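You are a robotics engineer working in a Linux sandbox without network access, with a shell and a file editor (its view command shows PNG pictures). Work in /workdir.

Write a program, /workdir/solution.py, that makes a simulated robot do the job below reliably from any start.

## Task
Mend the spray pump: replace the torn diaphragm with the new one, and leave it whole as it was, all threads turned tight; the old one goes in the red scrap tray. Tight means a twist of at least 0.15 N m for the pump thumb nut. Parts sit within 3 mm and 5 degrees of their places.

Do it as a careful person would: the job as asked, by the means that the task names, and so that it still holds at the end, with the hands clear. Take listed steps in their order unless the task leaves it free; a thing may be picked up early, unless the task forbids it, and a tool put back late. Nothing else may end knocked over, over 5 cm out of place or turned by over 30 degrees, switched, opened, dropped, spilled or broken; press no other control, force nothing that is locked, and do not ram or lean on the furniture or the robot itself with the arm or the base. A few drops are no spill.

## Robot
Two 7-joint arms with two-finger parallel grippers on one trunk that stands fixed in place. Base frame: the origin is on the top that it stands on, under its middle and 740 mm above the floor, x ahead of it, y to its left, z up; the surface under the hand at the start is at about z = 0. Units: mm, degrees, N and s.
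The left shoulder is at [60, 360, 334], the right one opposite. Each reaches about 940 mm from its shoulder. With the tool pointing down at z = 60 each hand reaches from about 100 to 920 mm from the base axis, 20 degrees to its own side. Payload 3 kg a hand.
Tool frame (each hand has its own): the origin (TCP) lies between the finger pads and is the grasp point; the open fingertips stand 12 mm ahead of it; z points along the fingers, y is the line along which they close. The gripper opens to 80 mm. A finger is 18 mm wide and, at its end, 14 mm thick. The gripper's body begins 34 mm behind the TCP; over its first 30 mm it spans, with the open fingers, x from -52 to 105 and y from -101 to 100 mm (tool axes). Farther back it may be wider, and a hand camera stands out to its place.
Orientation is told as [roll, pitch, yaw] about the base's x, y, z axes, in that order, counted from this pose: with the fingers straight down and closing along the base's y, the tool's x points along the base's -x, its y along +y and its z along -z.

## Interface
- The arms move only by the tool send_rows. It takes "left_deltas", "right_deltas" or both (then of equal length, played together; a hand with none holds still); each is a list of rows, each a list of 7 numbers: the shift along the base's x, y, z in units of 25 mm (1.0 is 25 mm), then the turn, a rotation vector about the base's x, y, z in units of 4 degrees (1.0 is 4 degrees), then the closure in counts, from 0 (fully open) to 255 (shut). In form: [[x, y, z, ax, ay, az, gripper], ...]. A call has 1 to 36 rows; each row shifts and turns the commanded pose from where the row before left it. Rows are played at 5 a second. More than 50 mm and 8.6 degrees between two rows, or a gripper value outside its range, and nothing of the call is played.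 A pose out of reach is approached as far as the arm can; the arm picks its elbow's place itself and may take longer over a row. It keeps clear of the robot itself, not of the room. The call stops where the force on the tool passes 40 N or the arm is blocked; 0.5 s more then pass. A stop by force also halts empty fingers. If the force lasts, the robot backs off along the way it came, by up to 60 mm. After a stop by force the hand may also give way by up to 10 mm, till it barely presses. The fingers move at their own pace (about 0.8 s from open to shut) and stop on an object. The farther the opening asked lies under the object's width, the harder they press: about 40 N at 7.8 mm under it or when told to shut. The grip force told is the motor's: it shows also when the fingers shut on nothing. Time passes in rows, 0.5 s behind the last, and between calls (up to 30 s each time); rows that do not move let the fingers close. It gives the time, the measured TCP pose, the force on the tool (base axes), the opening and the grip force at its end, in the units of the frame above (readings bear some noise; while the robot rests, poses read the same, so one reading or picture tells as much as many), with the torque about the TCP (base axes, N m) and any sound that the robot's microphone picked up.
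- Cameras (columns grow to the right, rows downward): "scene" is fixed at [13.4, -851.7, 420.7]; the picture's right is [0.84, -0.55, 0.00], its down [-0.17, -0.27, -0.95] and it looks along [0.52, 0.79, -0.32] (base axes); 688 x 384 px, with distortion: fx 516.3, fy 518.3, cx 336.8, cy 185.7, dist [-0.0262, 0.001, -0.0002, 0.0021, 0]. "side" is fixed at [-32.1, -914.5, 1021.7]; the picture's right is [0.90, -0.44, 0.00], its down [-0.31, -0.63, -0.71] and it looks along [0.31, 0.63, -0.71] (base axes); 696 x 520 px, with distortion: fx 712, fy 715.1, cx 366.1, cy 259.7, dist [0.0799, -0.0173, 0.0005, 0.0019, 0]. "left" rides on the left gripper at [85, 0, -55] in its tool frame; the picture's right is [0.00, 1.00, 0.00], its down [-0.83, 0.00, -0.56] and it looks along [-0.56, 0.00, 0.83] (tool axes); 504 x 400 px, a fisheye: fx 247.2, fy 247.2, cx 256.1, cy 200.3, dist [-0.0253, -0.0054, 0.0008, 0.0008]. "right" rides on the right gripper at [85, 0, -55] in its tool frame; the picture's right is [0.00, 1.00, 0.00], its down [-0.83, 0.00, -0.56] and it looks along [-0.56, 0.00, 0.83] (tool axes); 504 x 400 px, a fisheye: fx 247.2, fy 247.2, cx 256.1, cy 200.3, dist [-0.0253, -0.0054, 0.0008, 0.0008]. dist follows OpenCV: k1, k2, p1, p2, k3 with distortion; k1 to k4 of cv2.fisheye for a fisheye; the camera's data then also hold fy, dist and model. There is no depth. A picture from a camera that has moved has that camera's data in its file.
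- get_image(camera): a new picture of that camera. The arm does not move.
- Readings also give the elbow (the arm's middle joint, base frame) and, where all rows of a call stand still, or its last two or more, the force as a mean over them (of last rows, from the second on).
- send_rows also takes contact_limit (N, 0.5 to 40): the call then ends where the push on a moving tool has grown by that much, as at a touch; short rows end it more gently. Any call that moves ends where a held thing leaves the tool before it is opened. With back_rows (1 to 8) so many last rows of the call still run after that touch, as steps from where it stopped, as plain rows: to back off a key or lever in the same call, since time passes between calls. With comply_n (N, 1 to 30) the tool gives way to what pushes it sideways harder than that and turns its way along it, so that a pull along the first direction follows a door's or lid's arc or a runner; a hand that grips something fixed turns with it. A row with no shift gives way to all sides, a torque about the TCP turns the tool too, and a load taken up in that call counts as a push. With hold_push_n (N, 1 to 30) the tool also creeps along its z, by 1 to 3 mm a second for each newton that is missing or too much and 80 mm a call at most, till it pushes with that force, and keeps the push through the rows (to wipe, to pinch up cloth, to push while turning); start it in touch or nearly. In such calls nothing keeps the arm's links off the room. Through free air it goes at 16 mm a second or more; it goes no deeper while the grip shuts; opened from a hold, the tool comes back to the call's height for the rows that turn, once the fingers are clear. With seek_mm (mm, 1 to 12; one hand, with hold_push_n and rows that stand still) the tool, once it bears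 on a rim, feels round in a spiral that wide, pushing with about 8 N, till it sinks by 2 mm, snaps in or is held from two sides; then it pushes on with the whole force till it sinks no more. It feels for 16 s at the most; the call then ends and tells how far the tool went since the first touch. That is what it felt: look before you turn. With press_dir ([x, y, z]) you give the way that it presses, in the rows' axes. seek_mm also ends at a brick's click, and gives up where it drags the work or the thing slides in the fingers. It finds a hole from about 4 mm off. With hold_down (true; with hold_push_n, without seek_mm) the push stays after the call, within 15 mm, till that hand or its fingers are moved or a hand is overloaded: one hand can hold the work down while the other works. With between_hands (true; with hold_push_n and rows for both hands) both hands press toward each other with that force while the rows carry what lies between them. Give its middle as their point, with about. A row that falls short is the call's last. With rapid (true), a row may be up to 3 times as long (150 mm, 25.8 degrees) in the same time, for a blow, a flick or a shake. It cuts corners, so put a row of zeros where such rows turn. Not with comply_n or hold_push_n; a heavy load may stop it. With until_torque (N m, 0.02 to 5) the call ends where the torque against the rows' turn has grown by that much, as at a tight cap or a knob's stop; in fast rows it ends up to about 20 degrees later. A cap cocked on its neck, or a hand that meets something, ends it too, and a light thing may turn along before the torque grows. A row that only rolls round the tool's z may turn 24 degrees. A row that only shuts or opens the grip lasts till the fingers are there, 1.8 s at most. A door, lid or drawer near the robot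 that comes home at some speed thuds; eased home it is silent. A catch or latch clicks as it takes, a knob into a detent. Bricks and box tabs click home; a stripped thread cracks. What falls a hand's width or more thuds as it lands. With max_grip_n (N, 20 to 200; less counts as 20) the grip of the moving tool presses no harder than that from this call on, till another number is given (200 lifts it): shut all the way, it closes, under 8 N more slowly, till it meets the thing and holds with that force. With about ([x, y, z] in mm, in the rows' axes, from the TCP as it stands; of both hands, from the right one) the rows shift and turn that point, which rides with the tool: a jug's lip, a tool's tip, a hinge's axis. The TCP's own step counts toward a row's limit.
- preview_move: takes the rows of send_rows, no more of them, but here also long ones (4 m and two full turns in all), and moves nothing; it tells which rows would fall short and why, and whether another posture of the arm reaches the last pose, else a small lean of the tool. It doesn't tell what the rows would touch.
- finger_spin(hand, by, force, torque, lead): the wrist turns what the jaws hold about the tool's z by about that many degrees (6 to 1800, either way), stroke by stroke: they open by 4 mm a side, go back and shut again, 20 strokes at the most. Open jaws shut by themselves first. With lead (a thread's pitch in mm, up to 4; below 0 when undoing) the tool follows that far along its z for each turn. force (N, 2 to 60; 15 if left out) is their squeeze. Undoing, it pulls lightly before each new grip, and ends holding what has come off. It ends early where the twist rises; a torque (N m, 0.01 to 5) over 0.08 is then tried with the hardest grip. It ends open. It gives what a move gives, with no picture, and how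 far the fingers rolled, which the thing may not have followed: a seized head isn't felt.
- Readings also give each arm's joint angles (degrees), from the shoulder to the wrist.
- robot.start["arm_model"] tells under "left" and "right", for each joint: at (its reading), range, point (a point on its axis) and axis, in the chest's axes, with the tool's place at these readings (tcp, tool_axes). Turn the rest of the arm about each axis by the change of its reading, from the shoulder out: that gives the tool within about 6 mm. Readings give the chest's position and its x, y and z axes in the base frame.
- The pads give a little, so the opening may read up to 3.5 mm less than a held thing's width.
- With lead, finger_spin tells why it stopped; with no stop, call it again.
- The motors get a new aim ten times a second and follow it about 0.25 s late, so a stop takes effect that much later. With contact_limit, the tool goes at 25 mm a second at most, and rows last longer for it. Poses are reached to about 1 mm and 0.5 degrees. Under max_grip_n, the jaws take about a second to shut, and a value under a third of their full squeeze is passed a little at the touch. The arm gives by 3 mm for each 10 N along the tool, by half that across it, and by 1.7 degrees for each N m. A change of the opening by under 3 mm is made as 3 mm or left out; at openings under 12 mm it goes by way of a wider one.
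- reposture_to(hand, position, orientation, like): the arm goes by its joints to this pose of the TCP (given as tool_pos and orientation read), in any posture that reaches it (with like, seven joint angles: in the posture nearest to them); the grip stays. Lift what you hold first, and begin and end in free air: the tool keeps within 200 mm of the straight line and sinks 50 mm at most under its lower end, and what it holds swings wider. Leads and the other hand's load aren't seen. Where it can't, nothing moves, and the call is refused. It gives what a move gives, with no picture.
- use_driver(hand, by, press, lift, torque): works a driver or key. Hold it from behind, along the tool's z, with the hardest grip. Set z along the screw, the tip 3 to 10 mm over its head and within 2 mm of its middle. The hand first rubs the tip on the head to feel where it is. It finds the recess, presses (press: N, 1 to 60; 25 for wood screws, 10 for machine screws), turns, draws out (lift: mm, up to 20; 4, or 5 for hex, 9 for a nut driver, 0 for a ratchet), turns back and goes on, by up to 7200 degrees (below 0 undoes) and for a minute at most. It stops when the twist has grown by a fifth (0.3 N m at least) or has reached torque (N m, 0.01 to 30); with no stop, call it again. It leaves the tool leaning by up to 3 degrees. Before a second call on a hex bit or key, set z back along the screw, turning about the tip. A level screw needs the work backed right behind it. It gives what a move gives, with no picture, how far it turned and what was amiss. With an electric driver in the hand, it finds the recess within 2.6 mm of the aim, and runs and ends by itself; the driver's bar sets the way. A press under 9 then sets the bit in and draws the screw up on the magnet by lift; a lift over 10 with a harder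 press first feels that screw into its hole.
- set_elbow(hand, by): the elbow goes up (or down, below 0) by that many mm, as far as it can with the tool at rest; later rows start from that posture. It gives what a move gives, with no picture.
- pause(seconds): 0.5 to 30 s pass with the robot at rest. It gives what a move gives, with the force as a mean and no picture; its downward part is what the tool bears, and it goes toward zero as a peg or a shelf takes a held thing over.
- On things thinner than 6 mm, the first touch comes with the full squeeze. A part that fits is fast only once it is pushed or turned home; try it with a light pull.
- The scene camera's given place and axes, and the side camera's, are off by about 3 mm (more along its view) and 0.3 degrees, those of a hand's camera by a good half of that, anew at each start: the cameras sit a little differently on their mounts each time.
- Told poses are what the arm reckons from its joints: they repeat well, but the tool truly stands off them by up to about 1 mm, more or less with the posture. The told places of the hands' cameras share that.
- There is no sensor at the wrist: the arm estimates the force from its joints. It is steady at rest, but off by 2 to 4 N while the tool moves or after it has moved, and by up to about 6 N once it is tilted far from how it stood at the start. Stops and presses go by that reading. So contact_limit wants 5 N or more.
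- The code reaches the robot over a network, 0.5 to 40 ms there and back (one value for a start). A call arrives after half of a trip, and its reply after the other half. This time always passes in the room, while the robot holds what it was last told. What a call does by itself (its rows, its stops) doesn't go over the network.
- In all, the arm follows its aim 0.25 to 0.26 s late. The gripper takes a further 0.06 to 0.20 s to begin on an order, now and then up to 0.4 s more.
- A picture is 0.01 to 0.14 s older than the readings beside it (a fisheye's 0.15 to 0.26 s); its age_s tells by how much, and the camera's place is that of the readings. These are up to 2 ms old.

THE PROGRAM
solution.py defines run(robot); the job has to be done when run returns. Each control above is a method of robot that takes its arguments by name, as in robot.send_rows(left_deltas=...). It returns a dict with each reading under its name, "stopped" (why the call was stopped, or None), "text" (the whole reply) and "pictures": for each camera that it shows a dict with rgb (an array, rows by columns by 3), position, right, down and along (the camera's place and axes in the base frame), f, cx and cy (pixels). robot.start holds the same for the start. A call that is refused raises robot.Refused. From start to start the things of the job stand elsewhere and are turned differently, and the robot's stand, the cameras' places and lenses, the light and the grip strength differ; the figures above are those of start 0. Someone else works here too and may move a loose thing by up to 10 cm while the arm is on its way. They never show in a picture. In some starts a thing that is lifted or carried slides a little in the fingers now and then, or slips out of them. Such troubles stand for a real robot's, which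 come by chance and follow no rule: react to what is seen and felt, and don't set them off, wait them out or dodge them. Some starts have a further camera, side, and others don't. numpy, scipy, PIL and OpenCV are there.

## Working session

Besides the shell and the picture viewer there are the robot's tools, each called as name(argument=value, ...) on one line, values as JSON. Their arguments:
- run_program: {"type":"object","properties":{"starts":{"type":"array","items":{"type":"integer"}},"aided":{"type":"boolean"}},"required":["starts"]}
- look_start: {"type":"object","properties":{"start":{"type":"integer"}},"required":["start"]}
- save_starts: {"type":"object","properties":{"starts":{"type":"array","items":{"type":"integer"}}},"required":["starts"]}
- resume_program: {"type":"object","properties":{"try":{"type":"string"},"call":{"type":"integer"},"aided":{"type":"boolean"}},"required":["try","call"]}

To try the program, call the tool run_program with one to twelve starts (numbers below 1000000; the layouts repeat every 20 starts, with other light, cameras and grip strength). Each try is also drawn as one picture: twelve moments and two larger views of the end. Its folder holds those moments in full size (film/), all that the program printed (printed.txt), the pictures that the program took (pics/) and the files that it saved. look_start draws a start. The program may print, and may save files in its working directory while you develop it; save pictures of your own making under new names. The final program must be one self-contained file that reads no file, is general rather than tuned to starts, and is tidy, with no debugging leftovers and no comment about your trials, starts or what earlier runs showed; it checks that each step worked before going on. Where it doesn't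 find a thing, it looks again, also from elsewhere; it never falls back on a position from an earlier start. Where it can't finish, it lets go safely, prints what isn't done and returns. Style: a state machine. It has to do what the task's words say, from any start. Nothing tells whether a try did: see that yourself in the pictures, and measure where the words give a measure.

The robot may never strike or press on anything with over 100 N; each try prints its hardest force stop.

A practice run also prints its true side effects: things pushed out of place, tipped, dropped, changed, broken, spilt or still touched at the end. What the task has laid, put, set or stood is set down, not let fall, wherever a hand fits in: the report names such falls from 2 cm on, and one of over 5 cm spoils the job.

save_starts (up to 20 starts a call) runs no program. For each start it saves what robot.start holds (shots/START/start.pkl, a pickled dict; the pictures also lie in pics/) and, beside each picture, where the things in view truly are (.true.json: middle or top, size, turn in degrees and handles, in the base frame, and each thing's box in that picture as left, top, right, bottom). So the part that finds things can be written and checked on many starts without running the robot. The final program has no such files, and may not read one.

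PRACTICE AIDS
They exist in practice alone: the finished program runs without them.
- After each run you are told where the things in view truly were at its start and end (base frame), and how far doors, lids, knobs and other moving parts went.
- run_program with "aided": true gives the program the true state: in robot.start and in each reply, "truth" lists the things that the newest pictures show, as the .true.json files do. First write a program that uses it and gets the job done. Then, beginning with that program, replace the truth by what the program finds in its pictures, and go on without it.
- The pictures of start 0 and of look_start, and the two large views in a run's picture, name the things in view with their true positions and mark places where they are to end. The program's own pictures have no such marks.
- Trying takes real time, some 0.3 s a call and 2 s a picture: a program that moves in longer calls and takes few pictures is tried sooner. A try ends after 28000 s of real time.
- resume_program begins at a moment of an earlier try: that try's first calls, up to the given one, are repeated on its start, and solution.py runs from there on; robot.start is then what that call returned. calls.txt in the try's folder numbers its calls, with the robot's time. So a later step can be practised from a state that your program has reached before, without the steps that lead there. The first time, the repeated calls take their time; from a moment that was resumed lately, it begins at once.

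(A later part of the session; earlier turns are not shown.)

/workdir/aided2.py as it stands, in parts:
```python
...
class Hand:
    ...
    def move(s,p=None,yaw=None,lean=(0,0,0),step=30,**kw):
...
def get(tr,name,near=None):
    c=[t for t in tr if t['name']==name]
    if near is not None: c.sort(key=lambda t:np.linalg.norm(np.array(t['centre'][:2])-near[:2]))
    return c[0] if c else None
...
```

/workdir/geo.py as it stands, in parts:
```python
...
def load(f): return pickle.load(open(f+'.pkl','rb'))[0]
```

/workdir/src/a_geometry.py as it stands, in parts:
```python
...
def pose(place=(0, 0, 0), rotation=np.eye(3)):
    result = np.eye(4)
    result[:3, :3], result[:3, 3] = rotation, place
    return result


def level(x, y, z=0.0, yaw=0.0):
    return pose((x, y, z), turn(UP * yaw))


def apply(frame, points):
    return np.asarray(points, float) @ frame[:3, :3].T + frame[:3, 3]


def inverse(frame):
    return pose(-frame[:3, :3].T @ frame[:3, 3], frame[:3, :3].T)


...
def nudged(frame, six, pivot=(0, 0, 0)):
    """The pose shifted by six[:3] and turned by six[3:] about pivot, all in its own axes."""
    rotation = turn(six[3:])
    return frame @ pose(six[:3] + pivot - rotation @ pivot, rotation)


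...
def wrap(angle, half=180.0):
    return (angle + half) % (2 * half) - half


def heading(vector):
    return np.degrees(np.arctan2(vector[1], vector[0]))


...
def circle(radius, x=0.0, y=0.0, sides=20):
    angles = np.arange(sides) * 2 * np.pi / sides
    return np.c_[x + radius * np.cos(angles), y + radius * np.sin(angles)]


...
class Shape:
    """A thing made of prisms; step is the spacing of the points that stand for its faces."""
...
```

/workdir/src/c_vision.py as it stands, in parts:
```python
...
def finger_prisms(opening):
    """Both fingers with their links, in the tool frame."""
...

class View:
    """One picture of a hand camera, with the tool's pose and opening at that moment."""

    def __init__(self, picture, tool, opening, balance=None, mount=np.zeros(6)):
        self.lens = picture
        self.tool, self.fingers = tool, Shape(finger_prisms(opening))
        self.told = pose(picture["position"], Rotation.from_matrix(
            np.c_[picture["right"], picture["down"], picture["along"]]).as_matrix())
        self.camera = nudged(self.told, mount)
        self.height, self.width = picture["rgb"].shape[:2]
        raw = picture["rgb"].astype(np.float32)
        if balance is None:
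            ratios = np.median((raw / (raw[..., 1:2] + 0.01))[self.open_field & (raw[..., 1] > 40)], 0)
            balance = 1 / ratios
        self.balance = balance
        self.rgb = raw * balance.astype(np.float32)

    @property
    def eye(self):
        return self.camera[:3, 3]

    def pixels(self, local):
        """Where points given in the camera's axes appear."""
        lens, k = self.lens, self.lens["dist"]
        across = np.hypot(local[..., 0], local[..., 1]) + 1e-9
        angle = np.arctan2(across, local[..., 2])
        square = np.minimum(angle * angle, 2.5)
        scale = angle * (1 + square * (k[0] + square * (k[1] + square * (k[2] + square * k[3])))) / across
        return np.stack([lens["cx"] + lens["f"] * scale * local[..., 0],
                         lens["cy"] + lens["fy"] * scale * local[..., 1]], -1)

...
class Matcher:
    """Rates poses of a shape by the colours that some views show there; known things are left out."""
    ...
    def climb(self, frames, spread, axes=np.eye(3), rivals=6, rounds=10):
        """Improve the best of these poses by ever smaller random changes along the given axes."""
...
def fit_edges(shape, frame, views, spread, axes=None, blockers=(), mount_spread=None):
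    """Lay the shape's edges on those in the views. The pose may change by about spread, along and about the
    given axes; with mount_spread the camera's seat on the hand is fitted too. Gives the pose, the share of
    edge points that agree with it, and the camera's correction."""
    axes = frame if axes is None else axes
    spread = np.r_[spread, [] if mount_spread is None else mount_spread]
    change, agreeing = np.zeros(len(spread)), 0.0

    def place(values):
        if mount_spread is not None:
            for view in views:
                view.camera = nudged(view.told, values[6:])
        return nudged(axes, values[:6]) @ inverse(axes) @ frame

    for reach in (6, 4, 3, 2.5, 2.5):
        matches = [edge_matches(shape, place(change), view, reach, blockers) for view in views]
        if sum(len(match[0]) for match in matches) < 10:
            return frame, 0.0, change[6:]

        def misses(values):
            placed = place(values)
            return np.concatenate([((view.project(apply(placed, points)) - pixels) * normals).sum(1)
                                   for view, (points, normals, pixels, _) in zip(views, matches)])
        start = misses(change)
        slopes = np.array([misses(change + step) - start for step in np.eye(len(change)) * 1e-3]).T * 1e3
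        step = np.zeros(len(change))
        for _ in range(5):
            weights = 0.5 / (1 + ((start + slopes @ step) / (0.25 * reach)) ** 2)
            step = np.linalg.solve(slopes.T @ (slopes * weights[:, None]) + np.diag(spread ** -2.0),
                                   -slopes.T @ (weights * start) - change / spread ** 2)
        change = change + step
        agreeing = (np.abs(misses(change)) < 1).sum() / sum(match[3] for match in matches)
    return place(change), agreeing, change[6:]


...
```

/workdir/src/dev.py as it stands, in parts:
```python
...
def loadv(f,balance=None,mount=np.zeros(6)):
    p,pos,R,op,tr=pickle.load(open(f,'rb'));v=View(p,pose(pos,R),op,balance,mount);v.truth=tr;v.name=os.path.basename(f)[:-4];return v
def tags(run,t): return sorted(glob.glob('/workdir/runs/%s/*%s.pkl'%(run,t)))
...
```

View /workdir/v/m.png

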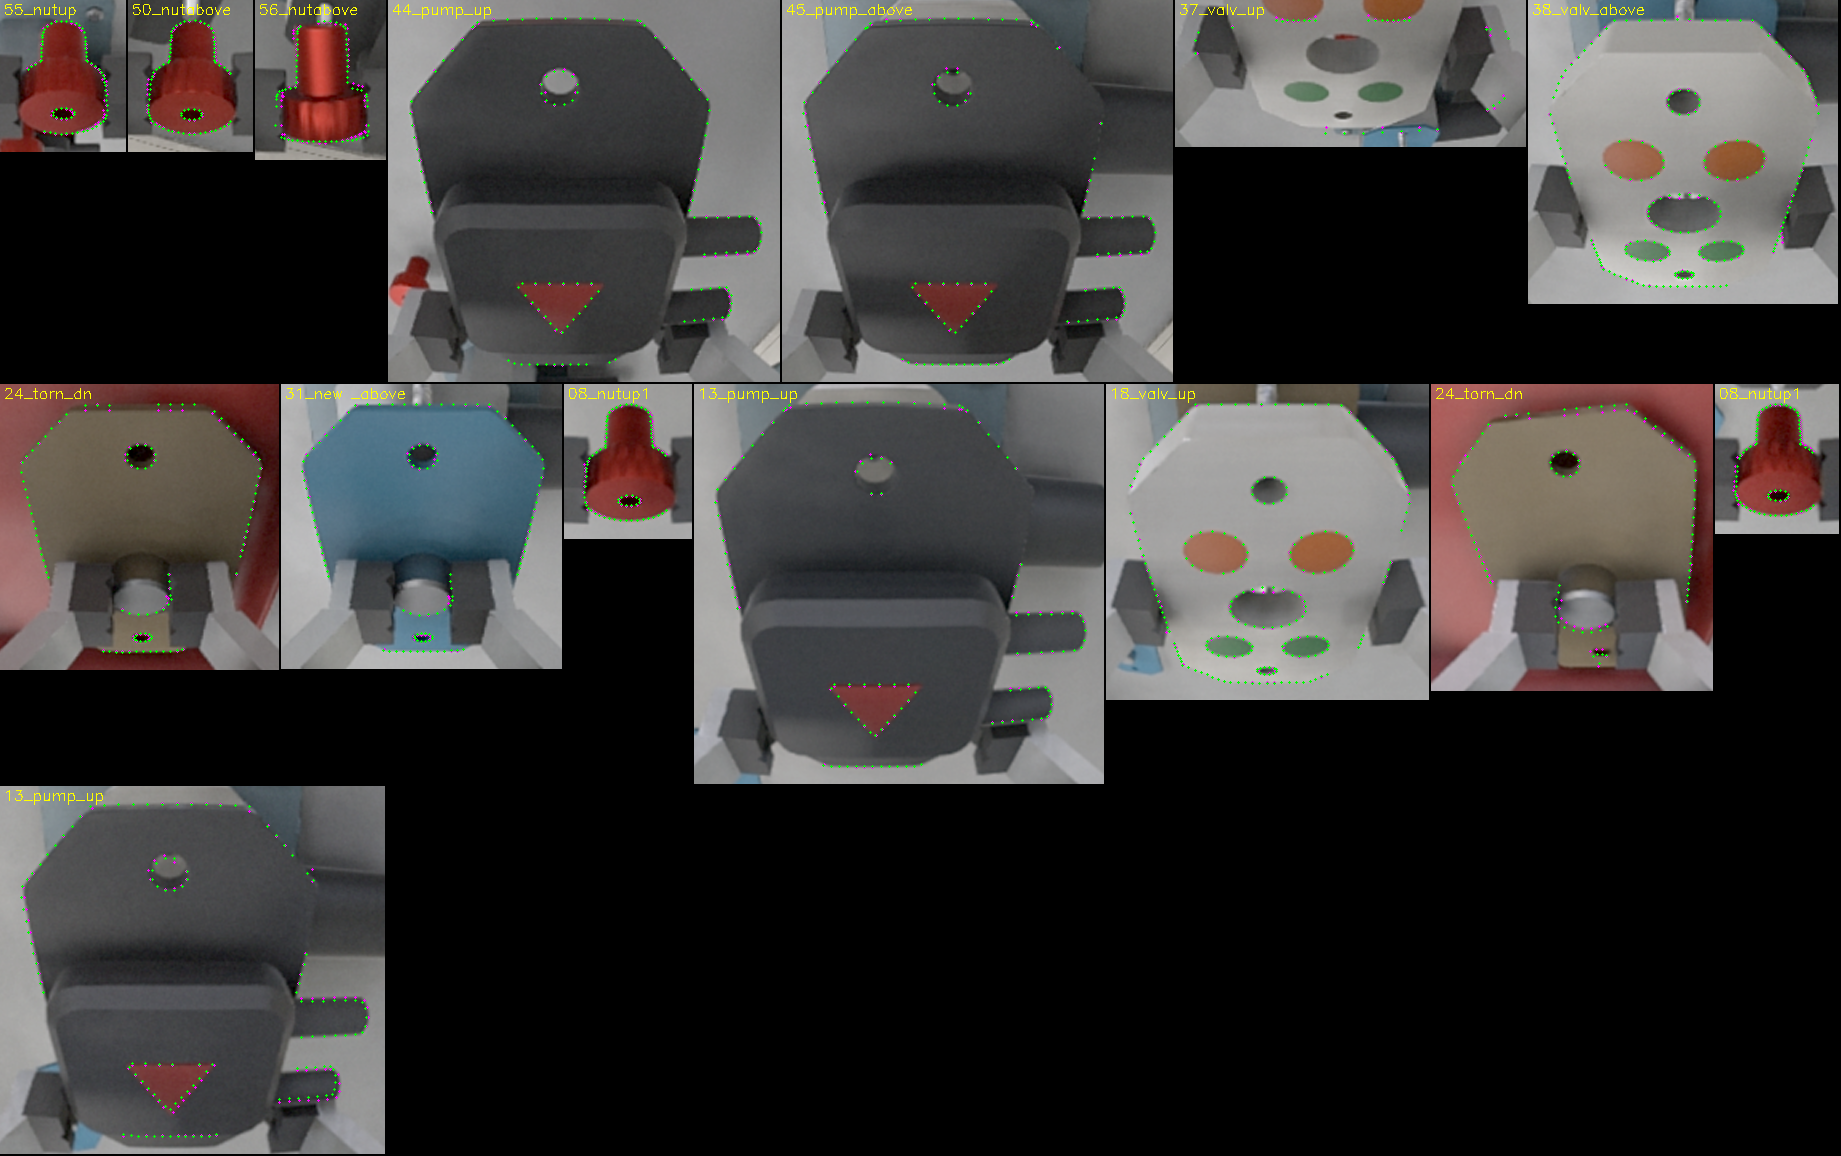

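```bash
cd /workdir/src && cat > t4.py <<'E'
from dev import *
runs=['012_start1']+['013_start%d'%s for s in (22,25,27,30,36)]
for run in runs:
    o=loadv(tags(run,'over')[0]);c=[t for t in o.truth if t['name']=='valve plate'][0]['centre'];P=level(c[0],c[1],0,-90);print(run)
    for t,sh in (('over',PUMP),('cal0',PUMP),('cal90',PUMP),('cal180',PUMP),('pump_on',Shape([*BODY.prisms,*HEAD.at(level(0,0,57))])),('valv_on',Shape([*BODY.prisms,*VALVE.at(level(0,0,45))])),('nutup0',BODY)):
        v=loadv(tags(run,t)[0],o.balance)
        T,ag,_=fit_edges(sh,P,[v],np.array([4,4,4,.3,.3,.3]),pose(v.eye))
        d=-(apply(T,[0,0,60])-apply(P,[0,0,60]));loc=inverse(v.tool)@v.told
        print('  %-8s ag %.2f true-told world'%(t,ag),d.round(1),'tool',(d@v.tool[:3,:3]).round(1),'rot(tool)',(Rotation.from_matrix(P[:3,:3]@T[:3,:3].T).as_rotvec(degrees=True)@v.tool[:3,:3]).round(2),'cam in tool',loc[:3,3].round(1),'age',v.lens['age_s'])
E
python3 t4.py
```

```text
012_start1
  over     ag 0.92 true-told world [1.4 0.5 0.9] tool [-1.4  0.5 -0.9] rot(tool) [ 0.21 -0.14 -0.12] cam in tool [ 86.4  -0.5 -54.5] age 0.187
  cal0     ag 0.95 true-told world [1.7 0.5 1. ] tool [-1.7  0.5 -1. ] rot(tool) [ 0.1  -0.16 -0.11] cam in tool [ 86.9  -0.  -54.1] age 0.173
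  cal90    ag 0.94 true-told world [ 1.9 -0.2  1.3] tool [-0.1  1.9 -1.3] rot(tool) [ 0.08 -0.5  -0.1 ] cam in tool [ 85.   -1.7 -54.4] age 0.191
  cal180   ag 0.92 true-told world [ 1.1 -1.1  1. ] tool [ 1.1  1.1 -1. ] rot(tool) [-0.05 -0.29 -0.06] cam in tool [ 83.5   0.6 -54.3] age 0.175
  pump_on  ag 0.95 true-told world [2.1 0.3 2.3] tool [ 0.3  2.  -2.3] rot(tool) [ 0.13 -0.4  -0.17] cam in tool [ 84.8  -1.6 -54.4] age 0.176
  valv_on  ag 0.98 true-told world [2.5 0.1 1.8] tool [ 0.1  2.5 -1.8] rot(tool) [ 0.17 -0.45 -0.15] cam in tool [ 84.8  -1.8 -54.4] age 0.201
  nutup0   ag 0.87 true-told world [ 2.7 -0.   1.5] tool [-0.   2.7 -1.5] rot(tool) [ 0.15 -0.1  -0.32] cam in tool [ 84.7  -1.9 -54.2] age 0.191
013_start22
  over     ag 0.91 true-told world [ 1.1 -0.7 -2.6] tool [-1.1 -0.7  2.6] rot(tool) [-0.15 -0.21  0.03] cam in tool [ 84.1   0.6 -54.8] age 0.191
  cal0     ag 0.93 true-told world [ 1.3 -1.3 -2.1] tool [-1.3 -1.3  2.1] rot(tool) [-0.11 -0.03 -0.04] cam in tool [ 84.4   0.7 -54.4] age 0.211
  cal90    ag 0.93 true-told world [-2.  -3.4 -2.3] tool [-3.4 -2.   2.3] rot(tool) [-0.02 -0.38  0.07] cam in tool [ 85.6   0.8 -54.8] age 0.203
  cal180   ag 0.92 true-told world [-3.7 -0.5 -1.9] tool [-3.7  0.6  1.9] rot(tool) [-0.24 -0.37 -0.2 ] cam in tool [ 86.1  -0.5 -54.5] age 0.219
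  pump_on  ag 0.95 true-told world [-2.4 -1.9 -2.5] tool [-1.9 -2.4  2.5] rot(tool) [ 0.04 -0.3  -0.08] cam in tool [ 85.6   0.9 -54.6] age 0.206
  valv_on  ag 0.98 true-told world [-1.7 -1.5 -2.3] tool [-1.6 -1.7  2.3] rot(tool) [-0.07 -0.26 -0.05] cam in tool [ 85.8   1.5 -54.4] age 0.194
  nutup0   ag 0.88 true-told world [-1.1 -3.  -1.9] tool [-3.  -1.1  1.9] rot(tool) [ 0.22 -0.05 -0.25] cam in tool [ 85.6   0.9 -54.6] age 0.206
013_start25
  over     ag 0.92 true-told world [-0.2 -0.5 -0.4] tool [ 0.2 -0.5  0.4] rot(tool) [ 0.01 -0.22 -0.04] cam in tool [ 84.8   0.9 -54.9] age 0.163
  cal0     ag 0.95 true-told world [-0.6 -1.1 -0.2] tool [ 0.6 -1.1  0.2] rot(tool) [-0.11 -0.04  0.04] cam in tool [ 84.8   1.3 -54.7] age 0.17
  cal90    ag 0.94 true-told world [-0.9 -1.8  0.2] tool [-1.8 -0.8 -0.2] rot(tool) [-0.43 -0.44 -0.15] cam in tool [ 86.1   0.4 -54.6] age 0.178
  cal180   ag 0.92 true-told world [-1.4 -0.7 -0.1] tool [-1.4  0.7  0.1] rot(tool) [ 0.03 -0.19  0.06] cam in tool [ 85.5  -1.4 -54.6] age 0.185
  pump_on  ag 0.94 true-told world [-1.1 -1.  -0. ] tool [-1.  -1.1  0. ] rot(tool) [ 0.03 -0.17 -0.  ] cam in tool [ 85.9   0.3 -54.3] age 0.172
  valv_on  ag 0.98 true-told world [-1.5 -0.7 -0.3] tool [-0.7 -1.5  0.3] rot(tool) [ 0.01 -0.22  0.  ] cam in tool [ 85.9   0.5 -54.9] age 0.186
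  nutup0   ag 0.88 true-told world [-0.6 -1.2 -0. ] tool [-1.2 -0.6  0. ] rot(tool) [ 0.19 -0.07 -0.31] cam in tool [ 86.    0.3 -54.5] age 0.173
013_start27
  over     ag 0.94 true-told world [-1.1 -1.   4.5] tool [ 1.1 -1.  -4.5] rot(tool) [ 0.13  0.19 -0.07] cam in tool [ 85.2   1.7 -54.4] age 0.248
  cal0     ag 0.94 true-told world [ 2.2 -0.4  5.4] tool [-2.2 -0.4 -5.4] rot(tool) [-0.11 -0.01 -0.  ] cam in tool [ 85.    1.6 -54.6] age 0.249
  cal90    ag 0.95 true-told world [ 0.1 -1.6  0.8] tool [-1.6  0.1 -0.8] rot(tool) [ 0.05 -0.21 -0.09] cam in tool [ 86.3  -0.2 -54.4] age 0.242
  cal180   ag 0.94 true-told world [ 0.7 -1.   0.5] tool [ 0.7  1.  -0.5] rot(tool) [ 0.17 -0.29 -0.62] cam in tool [ 85.1  -1.5 -54.4] age 0.237
  pump_on  ag 0.96 true-told world [0.4 0.  1.3] tool [ 0.   0.4 -1.3] rot(tool) [ 0.09 -0.28 -0.05] cam in tool [ 86.9  -0.1 -54.5] age 0.229
  valv_on  ag 0.96 true-told world [1.5 1.3 0.6] tool [ 1.3  1.5 -0.6] rot(tool) [ 0.06 -0.12 -0.06] cam in tool [ 86.7   0.1 -54.2] age 0.235
  nutup0   ag 0.44 true-told world [ 2.3 -1.7 -0.9] tool [-1.7  2.3  0.9] rot(tool) [ 0.28  0.01 -0.75] cam in tool [ 86.7  -0.2 -54.3] age 0.25
013_start30
  over     ag 0.87 true-told world [-2.6  2.2  3.7] tool [ 2.6  2.2 -3.7] rot(tool) [-0.05  0.04  0.01] cam in tool [ 84.1  -0.7 -54.7] age 0.228
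  cal0     ag 0.95 true-told world [-3.   3.   1.8] tool [ 3.   3.  -1.8] rot(tool) [-0.21  0.08  0.13] cam in tool [ 84.   -0.9 -54.6] age 0.224
  cal90    ag 0.91 true-told world [-0.7  1.3  2.3] tool [ 1.3 -0.7 -2.3] rot(tool) [-0.03 -0.28 -0.  ] cam in tool [ 84.3   0.8 -54.4] age 0.214
  cal180   ag 0.91 true-told world [-0.6  0.7  2.6] tool [-0.6 -0.7 -2.6] rot(tool) [-0.18 -0.02  0.16] cam in tool [ 86.2   0.9 -54.3] age 0.228
  pump_on  ag 0.94 true-told world [-0.1  2.7  2.6] tool [ 2.7 -0.1 -2.6] rot(tool) [-0.01 -0.26  0.06] cam in tool [ 84.1   0.9 -54.6] age 0.214Traceback (most recent call last):
  File "/workdir/src/t4.py", line 6, in <module>
    v=loadv(tags(run,t)[0],o.balance)
            ~~~~~~~~~~~^^^
IndexError: list index out of range
```

```bash
cd /workdir/src && python3 - <<'E'
s=open('c_vision.py').read()
a=s.index('class View:');b=s.index('        self.height, self.width')
s=s[:a]+'''class View:
    """One picture of a hand camera. The camera's mount (its pose on the tool) and its colour balance are
    taken from the picture unless they are given."""

    def __init__(self, picture, tool, opening, balance=None, mount=None):
        self.lens = picture
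        self.tool, self.fingers = tool, Shape(finger_prisms(opening))
        if mount is None:
            axes = Rotation.from_matrix(np.c_[picture["right"], picture["down"], picture["along"]]).as_matrix()
            mount = inverse(tool) @ pose(picture["position"], axes)
        self.mount = mount
'''+s[b:]
s=s.replace('''    @property
    def eye(self):''','''    @property
    def camera(self):
        return self.tool @ self.mount

    @property
    def eye(self):''')
s=s.replace("view.camera = nudged(view.told, values[6:])","view.mount = nudged(mount, values[6:])")
s=s.replace("    change, agreeing = np.zeros(len(spread)), 0.0","    change, agreeing, mount = np.zeros(len(spread)), 0.0, views[0].mount")
s=s.replace("return frame, 0.0, change[6:]","return frame, 0.0").replace("return place(change), agreeing, change[6:]","return place(change), agreeing")
s=s.replace("""the camera's seat on the hand is fitted too. Gives the pose, the share of
    edge points that agree with it, and the camera's correction.""","""the views' mount is fitted too. Gives the pose and the share of edge points
    that agree with it.""")
open('c_vision.py','w').write(s)
s=open('dev.py').read().replace("mount=np.zeros(6)","mount=None");open('dev.py','w').write(s)
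E
cat > t3.py <<'E'
from dev import *
import time
runs=['012_start1']+['013_start%d'%s for s in (22,25,27,30,36)]
DOWN=np.diag([-1.,1,-1]);ims=[]
def tp(v,n): 
    t=[t for t in v.truth if t['name']==n][0];return level(*t.get('centre',t.get('top'))[:2],0,t['yaw'])
def err(T,G,half=180): return '%s %.1f'%((T[:3,3]-G[:3,3]).round(1),wrap(heading(T[:3,0])-heading(G[:3,0]),half))
for run in runs:
    o=loadv(tags(run,'over')[0]);print(run)
    vs=[loadv(tags(run,t)[0],o.balance,o.mount) for t in ('cal0','cal90','cal180')]
    P,ag=fit_edges(PUMP,tp(o,'valve plate'),vs,[5,5,1,.2,.2,3],mount_spread=[3,3,3,.3,.3,.3]);mt=vs[0].mount;print('  cal',err(P,tp(o,'valve plate')),round(ag,2),mt[:3,3])
    for pat,sh,n,g in (('nutup*',NUT,'pump thumb nut',(0,0,24)),('nutabove',NUT,'pump thumb nut',(0,0,24)),('pump_up',HEAD,'pump head',(25,0,13.5)),('valv_up',VALVE,'valve plate',(0,0,14)),('torn_dn',TORN,'torn diaphragm',(0,0,16.5)),('new _above',NEW,'new diaphragm',(0,0,16.5))):
        for f in tags(run,pat)[-2 if pat=='nutabove' else -1:]:
            v=loadv(f,o.balance,mt);N=v.tool@inverse(pose(g,DOWN));t0=time.time()
            knob=sh in (NEW,TORN)
            st=[nudged(v.tool,np.array([0,0,0,0,a,0]))@inverse(v.tool)@N for a in (0,-50,-25,25,50)]
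            m=Matcher(sh,[v]);cs=m.climb(np.array(st),np.array([2,0,2,0,6,6*knob]),v.tool[:3,:3])
            R=[fit_edges(sh,c,[v],np.array([4,.7,4,.5+4*knob,8,.5+8*knob]),v.tool) for c in [N,*cs]]
            T,ag=max(R,key=lambda r:r[1])
            def six(T): 
                Dl=inverse(N)@T;return np.r_[Dl[:3,3],Rotation.from_matrix(Dl[:3,:3]).as_rotvec(degrees=True)].round(1)
            k=sorted([q for q in v.truth if q['name']==n],key=lambda q:np.linalg.norm(q['centre']-v.tool[:3,3]))[0]
            print('  ',v.name,six(T),'ag',np.array([r[1] for r in R]),'| err',(apply(T,sh.middle)-k['centre']).round(1),'tilt',k['tilt'])
E
python3 t3.py
```

```text
012_start1
  cal [0.2 0.3 0. ] -0.1 0.94 [ 86.     0.89 -55.1 ]
   55_nutup [-0.7  0.4  0.4  0.2 -0.7  0. ] ag [0.76 0.76 0.76 0.77] | err [ 0.5 -0.   0.4] tilt 0
   50_nutabove [-0.5  0.3  1.2  0.2 -0.   0. ] ag [0.86 0.85 0.84 0.35] | err [-0.1  0.4  0.9] tilt 1
   56_nutabove [-18.9  -0.2   8.5  -0.1  49.8   0. ] ag [0.47 0.69 0.53 0.49] | err [-0.6  0.2  0.6] tilt 50
   44_pump_up [ 0.1  0.3  0.2 -0.  -0.1 -0.1] ag [0.89 0.89 0.21 0.24] | err [ 0.3 -0.2 -0.1] tilt 0
   37_valv_up [ 0.2  0.3  0.7  0.1 -0.3 -0.2] ag [0.92 0.17 0.92 0.21] | err [0.6 0.2 0.4] tilt 0
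   24_torn_dn [ 0.3  0.2 -0.5  0.3 -0.6 -0.1] ag [0.8  0.79 0.35 0.06] | err [ 0.3 -0.1 -0.1] tilt 0
   31_new _above [ 0.1  0.2  0.3  0.5 -0.5 -0.5] ag [0.88 0.88 0.22 0.  ] | err [ 0.  -0.2 -0.4] tilt 0
013_start22
  cal [0.5 0.3 0.3] -0.1 0.92 [ 83.4   -0.92 -52.39]
   08_nutup1 [ 0.1  0.2  1.   0.1 -0.5 -0. ] ag [0.89 0.89 0.89 0.89] | err [ 0.1 -0.3  0.4] tilt 0
   13_pump_up [-0.1  0.2  1.  -0.  -0.1  0. ] ag [0.8  0.78 0.21 0.14] | err [0.  0.4 0. ] tilt 0
   18_valv_up [-0.4  0.2  0.8  0.2 -0.3  0. ] ag [0.9  0.9  0.16 0.17] | err [0.4 0.6 0.9] tilt 0
   24_torn_dn [ 0.4  1.  -2.1  3.4  0.1  7.6] ag [0.68 0.69 0.37 0.06] | err [ 0.6 -1.3  0.2] tilt 3
013_start25
  cal [ 0.8 -0.1  0.2] -0.1 0.83 [ 85.23  -0.66 -54.56]
   56_nutup [-0.9  0.3  1.3  0.2 -1.3 -0. ] ag [0.71 0.74 0.72 0.73] | err [0.5 1.2 0.9] tilt 0
   50_nutabove [-0.5  0.3  0.9  0.1  0.2  0. ] ag [0.86 0.88 0.39 0.47] | err [-0.3  0.2  0.5] tilt 0
   57_nutabove [-15.9   0.3   6.2   0.1  22.6  -0. ] ag [0.48 0.49 0.54 0.37] | err [-1.3  0.3  2.3] tilt 47
   44_pump_up [-0.3  0.3  0.7  0.   0.1 -0.1] ag [0.87 0.87 0.86 0.15] | err [0.2 0.4 0.7] tilt 0
   37_valv_up [ 0.1  0.3  0.6  0.2 -0.  -0.2] ag [0.92 0.92 0.21 0.22] | err [ 0.6 -0.   0.4] tilt 0
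   24_torn_dn [-0.   0.3  0.2  0.9 -0.3 -0.1] ag [0.79 0.19 0.3 ] | err [ 1.   0.1 -0. ] tilt 0
   31_new _above [ 0.7  0.2  0.5  0.6 -0.2  0.3] ag [0.91 0.91 0.43] | err [ 0.2  0.6 -0. ] tilt 0
013_start27
  cal [-1.   0.2  0. ] -0.4 0.69 [ 86.44  -0.45 -54.48]
   08_nutup1 [ 0.3 -0.4 -0.3 -0.1 -0.7 -0. ] ag [0.83 0.83 0.83 0.83] | err [-0.8 -0.3  0.3] tilt 0
   13_pump_up [-1.  -0.5 -0.3 -0.2 -0.4  0.1] ag [0.79 0.81 0.79 0.2 ] | err [-0.3  0.4  0.3] tilt 0
   18_valv_up [  4.2  -0.4  -7.3  -0.  -36.2   0. ] ag [0.07 0.28 0.24 0.  ] | err [ 0.1 -0.5 12.4] tilt 0
013_start30
  cal [ 0.9 -1.2 -0.2] 0.2 0.74 [ 86.42   0.55 -56.61]
   08_nutup1 [-1.3  0.3 -0.7  0.1 -0.2 -0. ] ag [0.84 0.84 0.84 0.83] | err [ 1.  -0.6  0.4] tilt 0
   13_pump_up [-0.3  0.3  0.1 -0.1 -0.1 -0. ] ag [0.88 0.88 0.14 0.34] | err [ 0.8 -0.1  0.4] tilt 0
013_start36
  cal [ 0.1 -1.2  0. ] -0.0 0.84 [ 83.99   2.08 -54.7 ]
   08_nutup1 [-0.2  0.4 -0.3  0.1 -0.6 -0. ] ag [0.8 0.8 0.8 0.8] | err [0.3 0.3 0.2] tilt 0
   13_pump_up [-0.1  0.5  0.3  0.1 -0.  -0.3] ag [0.89 0.62 0.17 0.11] | err [0.3 0.3 0.4] tilt 0
   18_valv_up [-0.5  0.5  0.5  0.2 -0.4 -0.1] ag [0.88 0.88 0.12 0.13] | err [ 0.3  1.1 21.1] tilt 8
```

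```bash
cd /workdir && cat > solution.py <<'E'
exec(open('/workdir/aided2.py').read().split('def get(')[0]) if False else None
E
python3 - <<'E'
s=open('/workdir/aided2.py').read().split('def get(')[0]
s+='''
def run(robot):
    A=Hand(robot,'right');L=Hand(robot,'left')
    A.move([*A.aim[:2],420]);A.move([380,-680,420],-45)
    L.r=A.r
    L.move([*L.aim[:2],max(380,L.aim[2])]);L.move([330,-50,380],0);L.move([330,-50,300],0)
    for j in robot.start['arm_model']['left']['joints'] if 'joints' in robot.start['arm_model']['left'] else []: print(j)
    print({k:v for k,v in robot.start['arm_model']['left'].items() if k!='joints'})
    for rows in ([[0,0,-5,0,0,0,0]],[[0,0,-5,0,0,0,0],[0,-25,0,0,0,0,0]],[[0,0,-8,0,0,0,0],[-11,2,0,0,0,0,0]],[[0,0,-5,0,0,0,0],[-7,-11,0,0,0,0,0]]):
        r=robot.preview_move(left_deltas=rows);print({k:v for k,v in r.items()})
    L.move([330,-300,200],0)
    for i,yaw in enumerate((-32,-122)):
        L.move(None,yaw);L.r=robot.pause(seconds=0.5)
        p=robot.get_image(camera='scene')['pictures']['scene'];pickle.dump((p,L.pos,L.R),open('scene%d.pkl'%i,'wb'))
'''
open('/workdir/solution.py','w').write(s)
E
```

```text
(no output)
```

run_program(starts=[0], aided=true)

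```text
start 0: the program ran to its end; ended at 16 s after 16 calls; force stops 0; side effects: none; picture: runs/014_start0/film.png
truly, at the start (base frame, mm): new diaphragm middle [237.0, -223.0, 7.0], turned -100.0 degrees; valve plate middle [330.0, -100.0, 51.0], turned -90.0 degrees; pump head middle [336.0, -100.0, 67.0], turned -90.0 degrees; pump thumb nut middle [330.0, -62.0, 76.0], turned -90.0 degrees; pump thumb nut middle [330.0, -138.0, 76.0], turned -90.0 degrees; torn diaphragm middle [330.0, -100.0, 48.0], turned -90.0 degrees; red scrap tray top [350.0, 280.0, 4.0], turned -90.0 degrees; pump leaflet middle [670.0, -202.0, 133.0], turned -87.0 degrees
truly, at the end (base frame, mm): new diaphragm middle [237.0, -223.0, 7.0], turned -100.0 degrees; valve plate middle [330.0, -100.0, 51.0], turned -90.0 degrees; pump head middle [336.0, -100.0, 67.0], turned -90.0 degrees; pump thumb nut middle [330.0, -62.0, 76.0], turned -90.0 degrees; pump thumb nut middle [330.0, -138.0, 76.0], turned -90.0 degrees; torn diaphragm middle [330.0, -100.0, 48.0], turned -90.0 degrees; red scrap tray top [350.0, 280.0, 4.0], turned -90.0 degrees; pump leaflet middle [670.0, -202.0, 133.0], turned -87.0 degrees
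, 'size': [98.0, 67.0, 20.0], 'yaw': -90.0, 'tilt': 0, 'foot_top_z': [57.0, 77.0]}, {'name': 'pump thumb nut', 'centre': [330.0, -62.0, 76.0], 'size': [22.0, 22.0, 27.0], 'yaw': -90.0, 'tilt': 0, 'foot_top_z': [63.0, 90.0]}, {'name': 'pump thumb nut', 'centre': [330.0, -138.0, 76.0], 'size': [22.0, 22.0, 27.0], 'yaw': -90.0, 'tilt': 0, 'foot_top_z': [63.0, 90.0]}, {'name': 'torn diaphragm', 'centre': [330.0, -100.0, 48.0], 'size': [98.0, 54.0, 13.0], 'yaw': -90.0, 'tilt': 0, 'foot_top_z': [42.0, 55.0]}, {'name': 'red scrap tray', 'top': [350.0, 280.0, 4.0], 'size': [160.0, 110.0], 'yaw': -90.0}, {'name': 'pump leaflet', 'centre': [670.0, -202.0, 133.0], 'size': [420.0, 193.0, 265.0], 'yaw': -87.0, 'tilt': 0, 'foot_top_z': [0.0, 265.0]}, {'name': 'scrap tray', 'centre': [350.0, 280.0, 11.0], 'size': [170.0, 120.0, 22.0], 'yaw': -90.0, 'tilt': 0, 'foot_top_z': [0.0, 22.0]}], 'pictures': {}}
{'stopped': None, 'text': 'left hand would fall short: row 2 (row 2: the arm would meet the other arm; short by 93.0 mm and 0.0 degrees; no clear posture reaches the last pose from here)', 'left hand would fall short': 'row 2 (row 2: the arm would meet the other arm; short by 93.0 mm and 0.0 degrees; no clear posture reaches the last pose from here)', 'truth': [{'name': 'new diaphragm', 'centre': [237.0, -223.0, 7.0], 'size': [98.0, 54.0, 13.0], 'yaw': -100.0, 'tilt': 0, 'foot_top_z': [0.0, 13.0]}, {'name': 'valve plate', 'centre': [330.0, -100.0, 51.0], 'size': [98.0, 54.0, 12.0], 'yaw': -90.0, 'tilt': 0, 'foot_top_z': [45.0, 57.0]}, {'name': 'pump head', 'centre': [336.0, -100.0, 67.0], 'size': [98.0, 67.0, 20.0], 'yaw': -90.0, 'tilt': 0, 'foot_top_z': [57.0, 77.0]}, {'name': 'pump thumb nut', 'centre': [330.0, -62.0, 76.0], 'size': [22.0, 22.0, 27.0], 'yaw': -90.0, 'tilt': 0, 'foot_top_z':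 [63.0, 90.0]}, {'name': 'pump thumb nut', 'centre': [330.0, -138.0, 76.0], 'size': [22.0, 22.0, 27.0], 'yaw': -90.0, 'tilt': 0, 'foot_top_z': [63.0, 90.0]}, {'name': 'torn diaphragm', 'centre': [330.0, -100.0, 48.0], 'size': [98.0, 54.0, 13.0], 'yaw': -90.0, 'tilt': 0, 'foot_top_z': [42.0, 55.0]}, {'name': 'red scrap tray', 'top': [350.0, 280.0, 4.0], 'size': [160.0, 110.0], 'yaw': -90.0}, {'name': 'pump leaflet', 'centre': [670.0, -202.0, 133.0], 'size': [420.0, 193.0, 265.0], 'yaw': -87.0, 'tilt': 0, 'foot_top_z': [0.0, 265.0]}, {'name': 'scrap tray', 'centre': [350.0, 280.0, 11.0], 'size': [170.0, 120.0, 22.0], 'yaw': -90.0, 'tilt': 0, 'foot_top_z': [0.0, 22.0]}], 'pictures': {}}
```

```bash
cd /workdir/runs/014_start0 && sed "s/'truth'.*//" printed.txt | cut -c1-330; python3 - <<'E'
import pickle,cv2,numpy as np
ims=[]
for i in (0,1):
    p,pos,R=pickle.load(open('scene%d.pkl'%i,'rb'));s=3
    im=cv2.resize(p['rgb'][...,::-1],None,fx=s,fy=s,interpolation=cv2.INTER_CUBIC)
    def pr(X):
        X=np.array(X,float)@R.T+pos-p['position'];z=X@p['along'];return tuple(int(v*s) for v in (p['cx']+p['f']*X@p['right']/z,p['cy']+p['fy']*X@p['down']/z))
    for z in (0,-34,-64,-100,-150,-200,-250):
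        for a in range(-125,126,25):
            cv2.circle(im,pr([a,0,z] if i==0 else [0,a,z]),4 if a==0 else 2,(0,255,255) if a>=0 else (255,0,255),-1)
    c=pr([0,0,0]);ims.append(im[:c[1]+80,c[0]-450:c[0]+450])
h=min(a.shape[0] for a in ims);cv2.imwrite('/workdir/v/m.png',np.hstack([a[:h] for a in ims]))
E
```

```text
{'at': [19.77, 12.26, 4.34, 103.9, -0.94, 63.89, 24.35], 'range': [[-164.0, 164.0], [-99.0, 99.0], [-164.0, 164.0], [6.0, 174.0], [-164.0, 164.0], [-33.0, 179.0], [-209.0, 119.0]], 'point': [[60.0, 360.0, 0.0], [60.0, 360.0, 0.0], [123.1, 337.3, 308.8], [196.7, 304.2, 291.4], [544.2, 147.8, 196.4], [544.2, 147.8, 196.4], [624.2,
{'stopped': None, 'text': 'every row is in reach', 'every row is in reach': '', 
{'stopped': None, 'text': 'left hand would fall short: row 2 (row 2: the arm is stretched; short by 276.0 mm and 0.0 degrees; no clear posture reaches the last pose from here)', 'left hand would fall short': 'row 2 (row 2: the arm is stretched; short by 276.0 mm and 0.0 degrees; no clear posture reaches the last pose from here)'
{'stopped': None, 'text': "left hand would fall short: row 2 (row 2: the arm would meet the robot's body; short by 60.0 mm and 0.0 degrees; no clear posture reaches the last pose from here)", 'left hand would fall short': "row 2 (row 2: the arm would meet the robot's body; short by 60.0 mm and 0.0 degrees; no clear posture reach
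{'stopped': None, 'text': 'left hand would fall short: row 2 (row 2: the arm would meet the other arm; short by 93.0 mm and 0.0 degrees; no clear posture reaches the last pose from here)', 'left hand would fall short': 'row 2 (row 2: the arm would meet the other arm; short by 93.0 mm and 0.0 degrees; no clear posture reaches the
```

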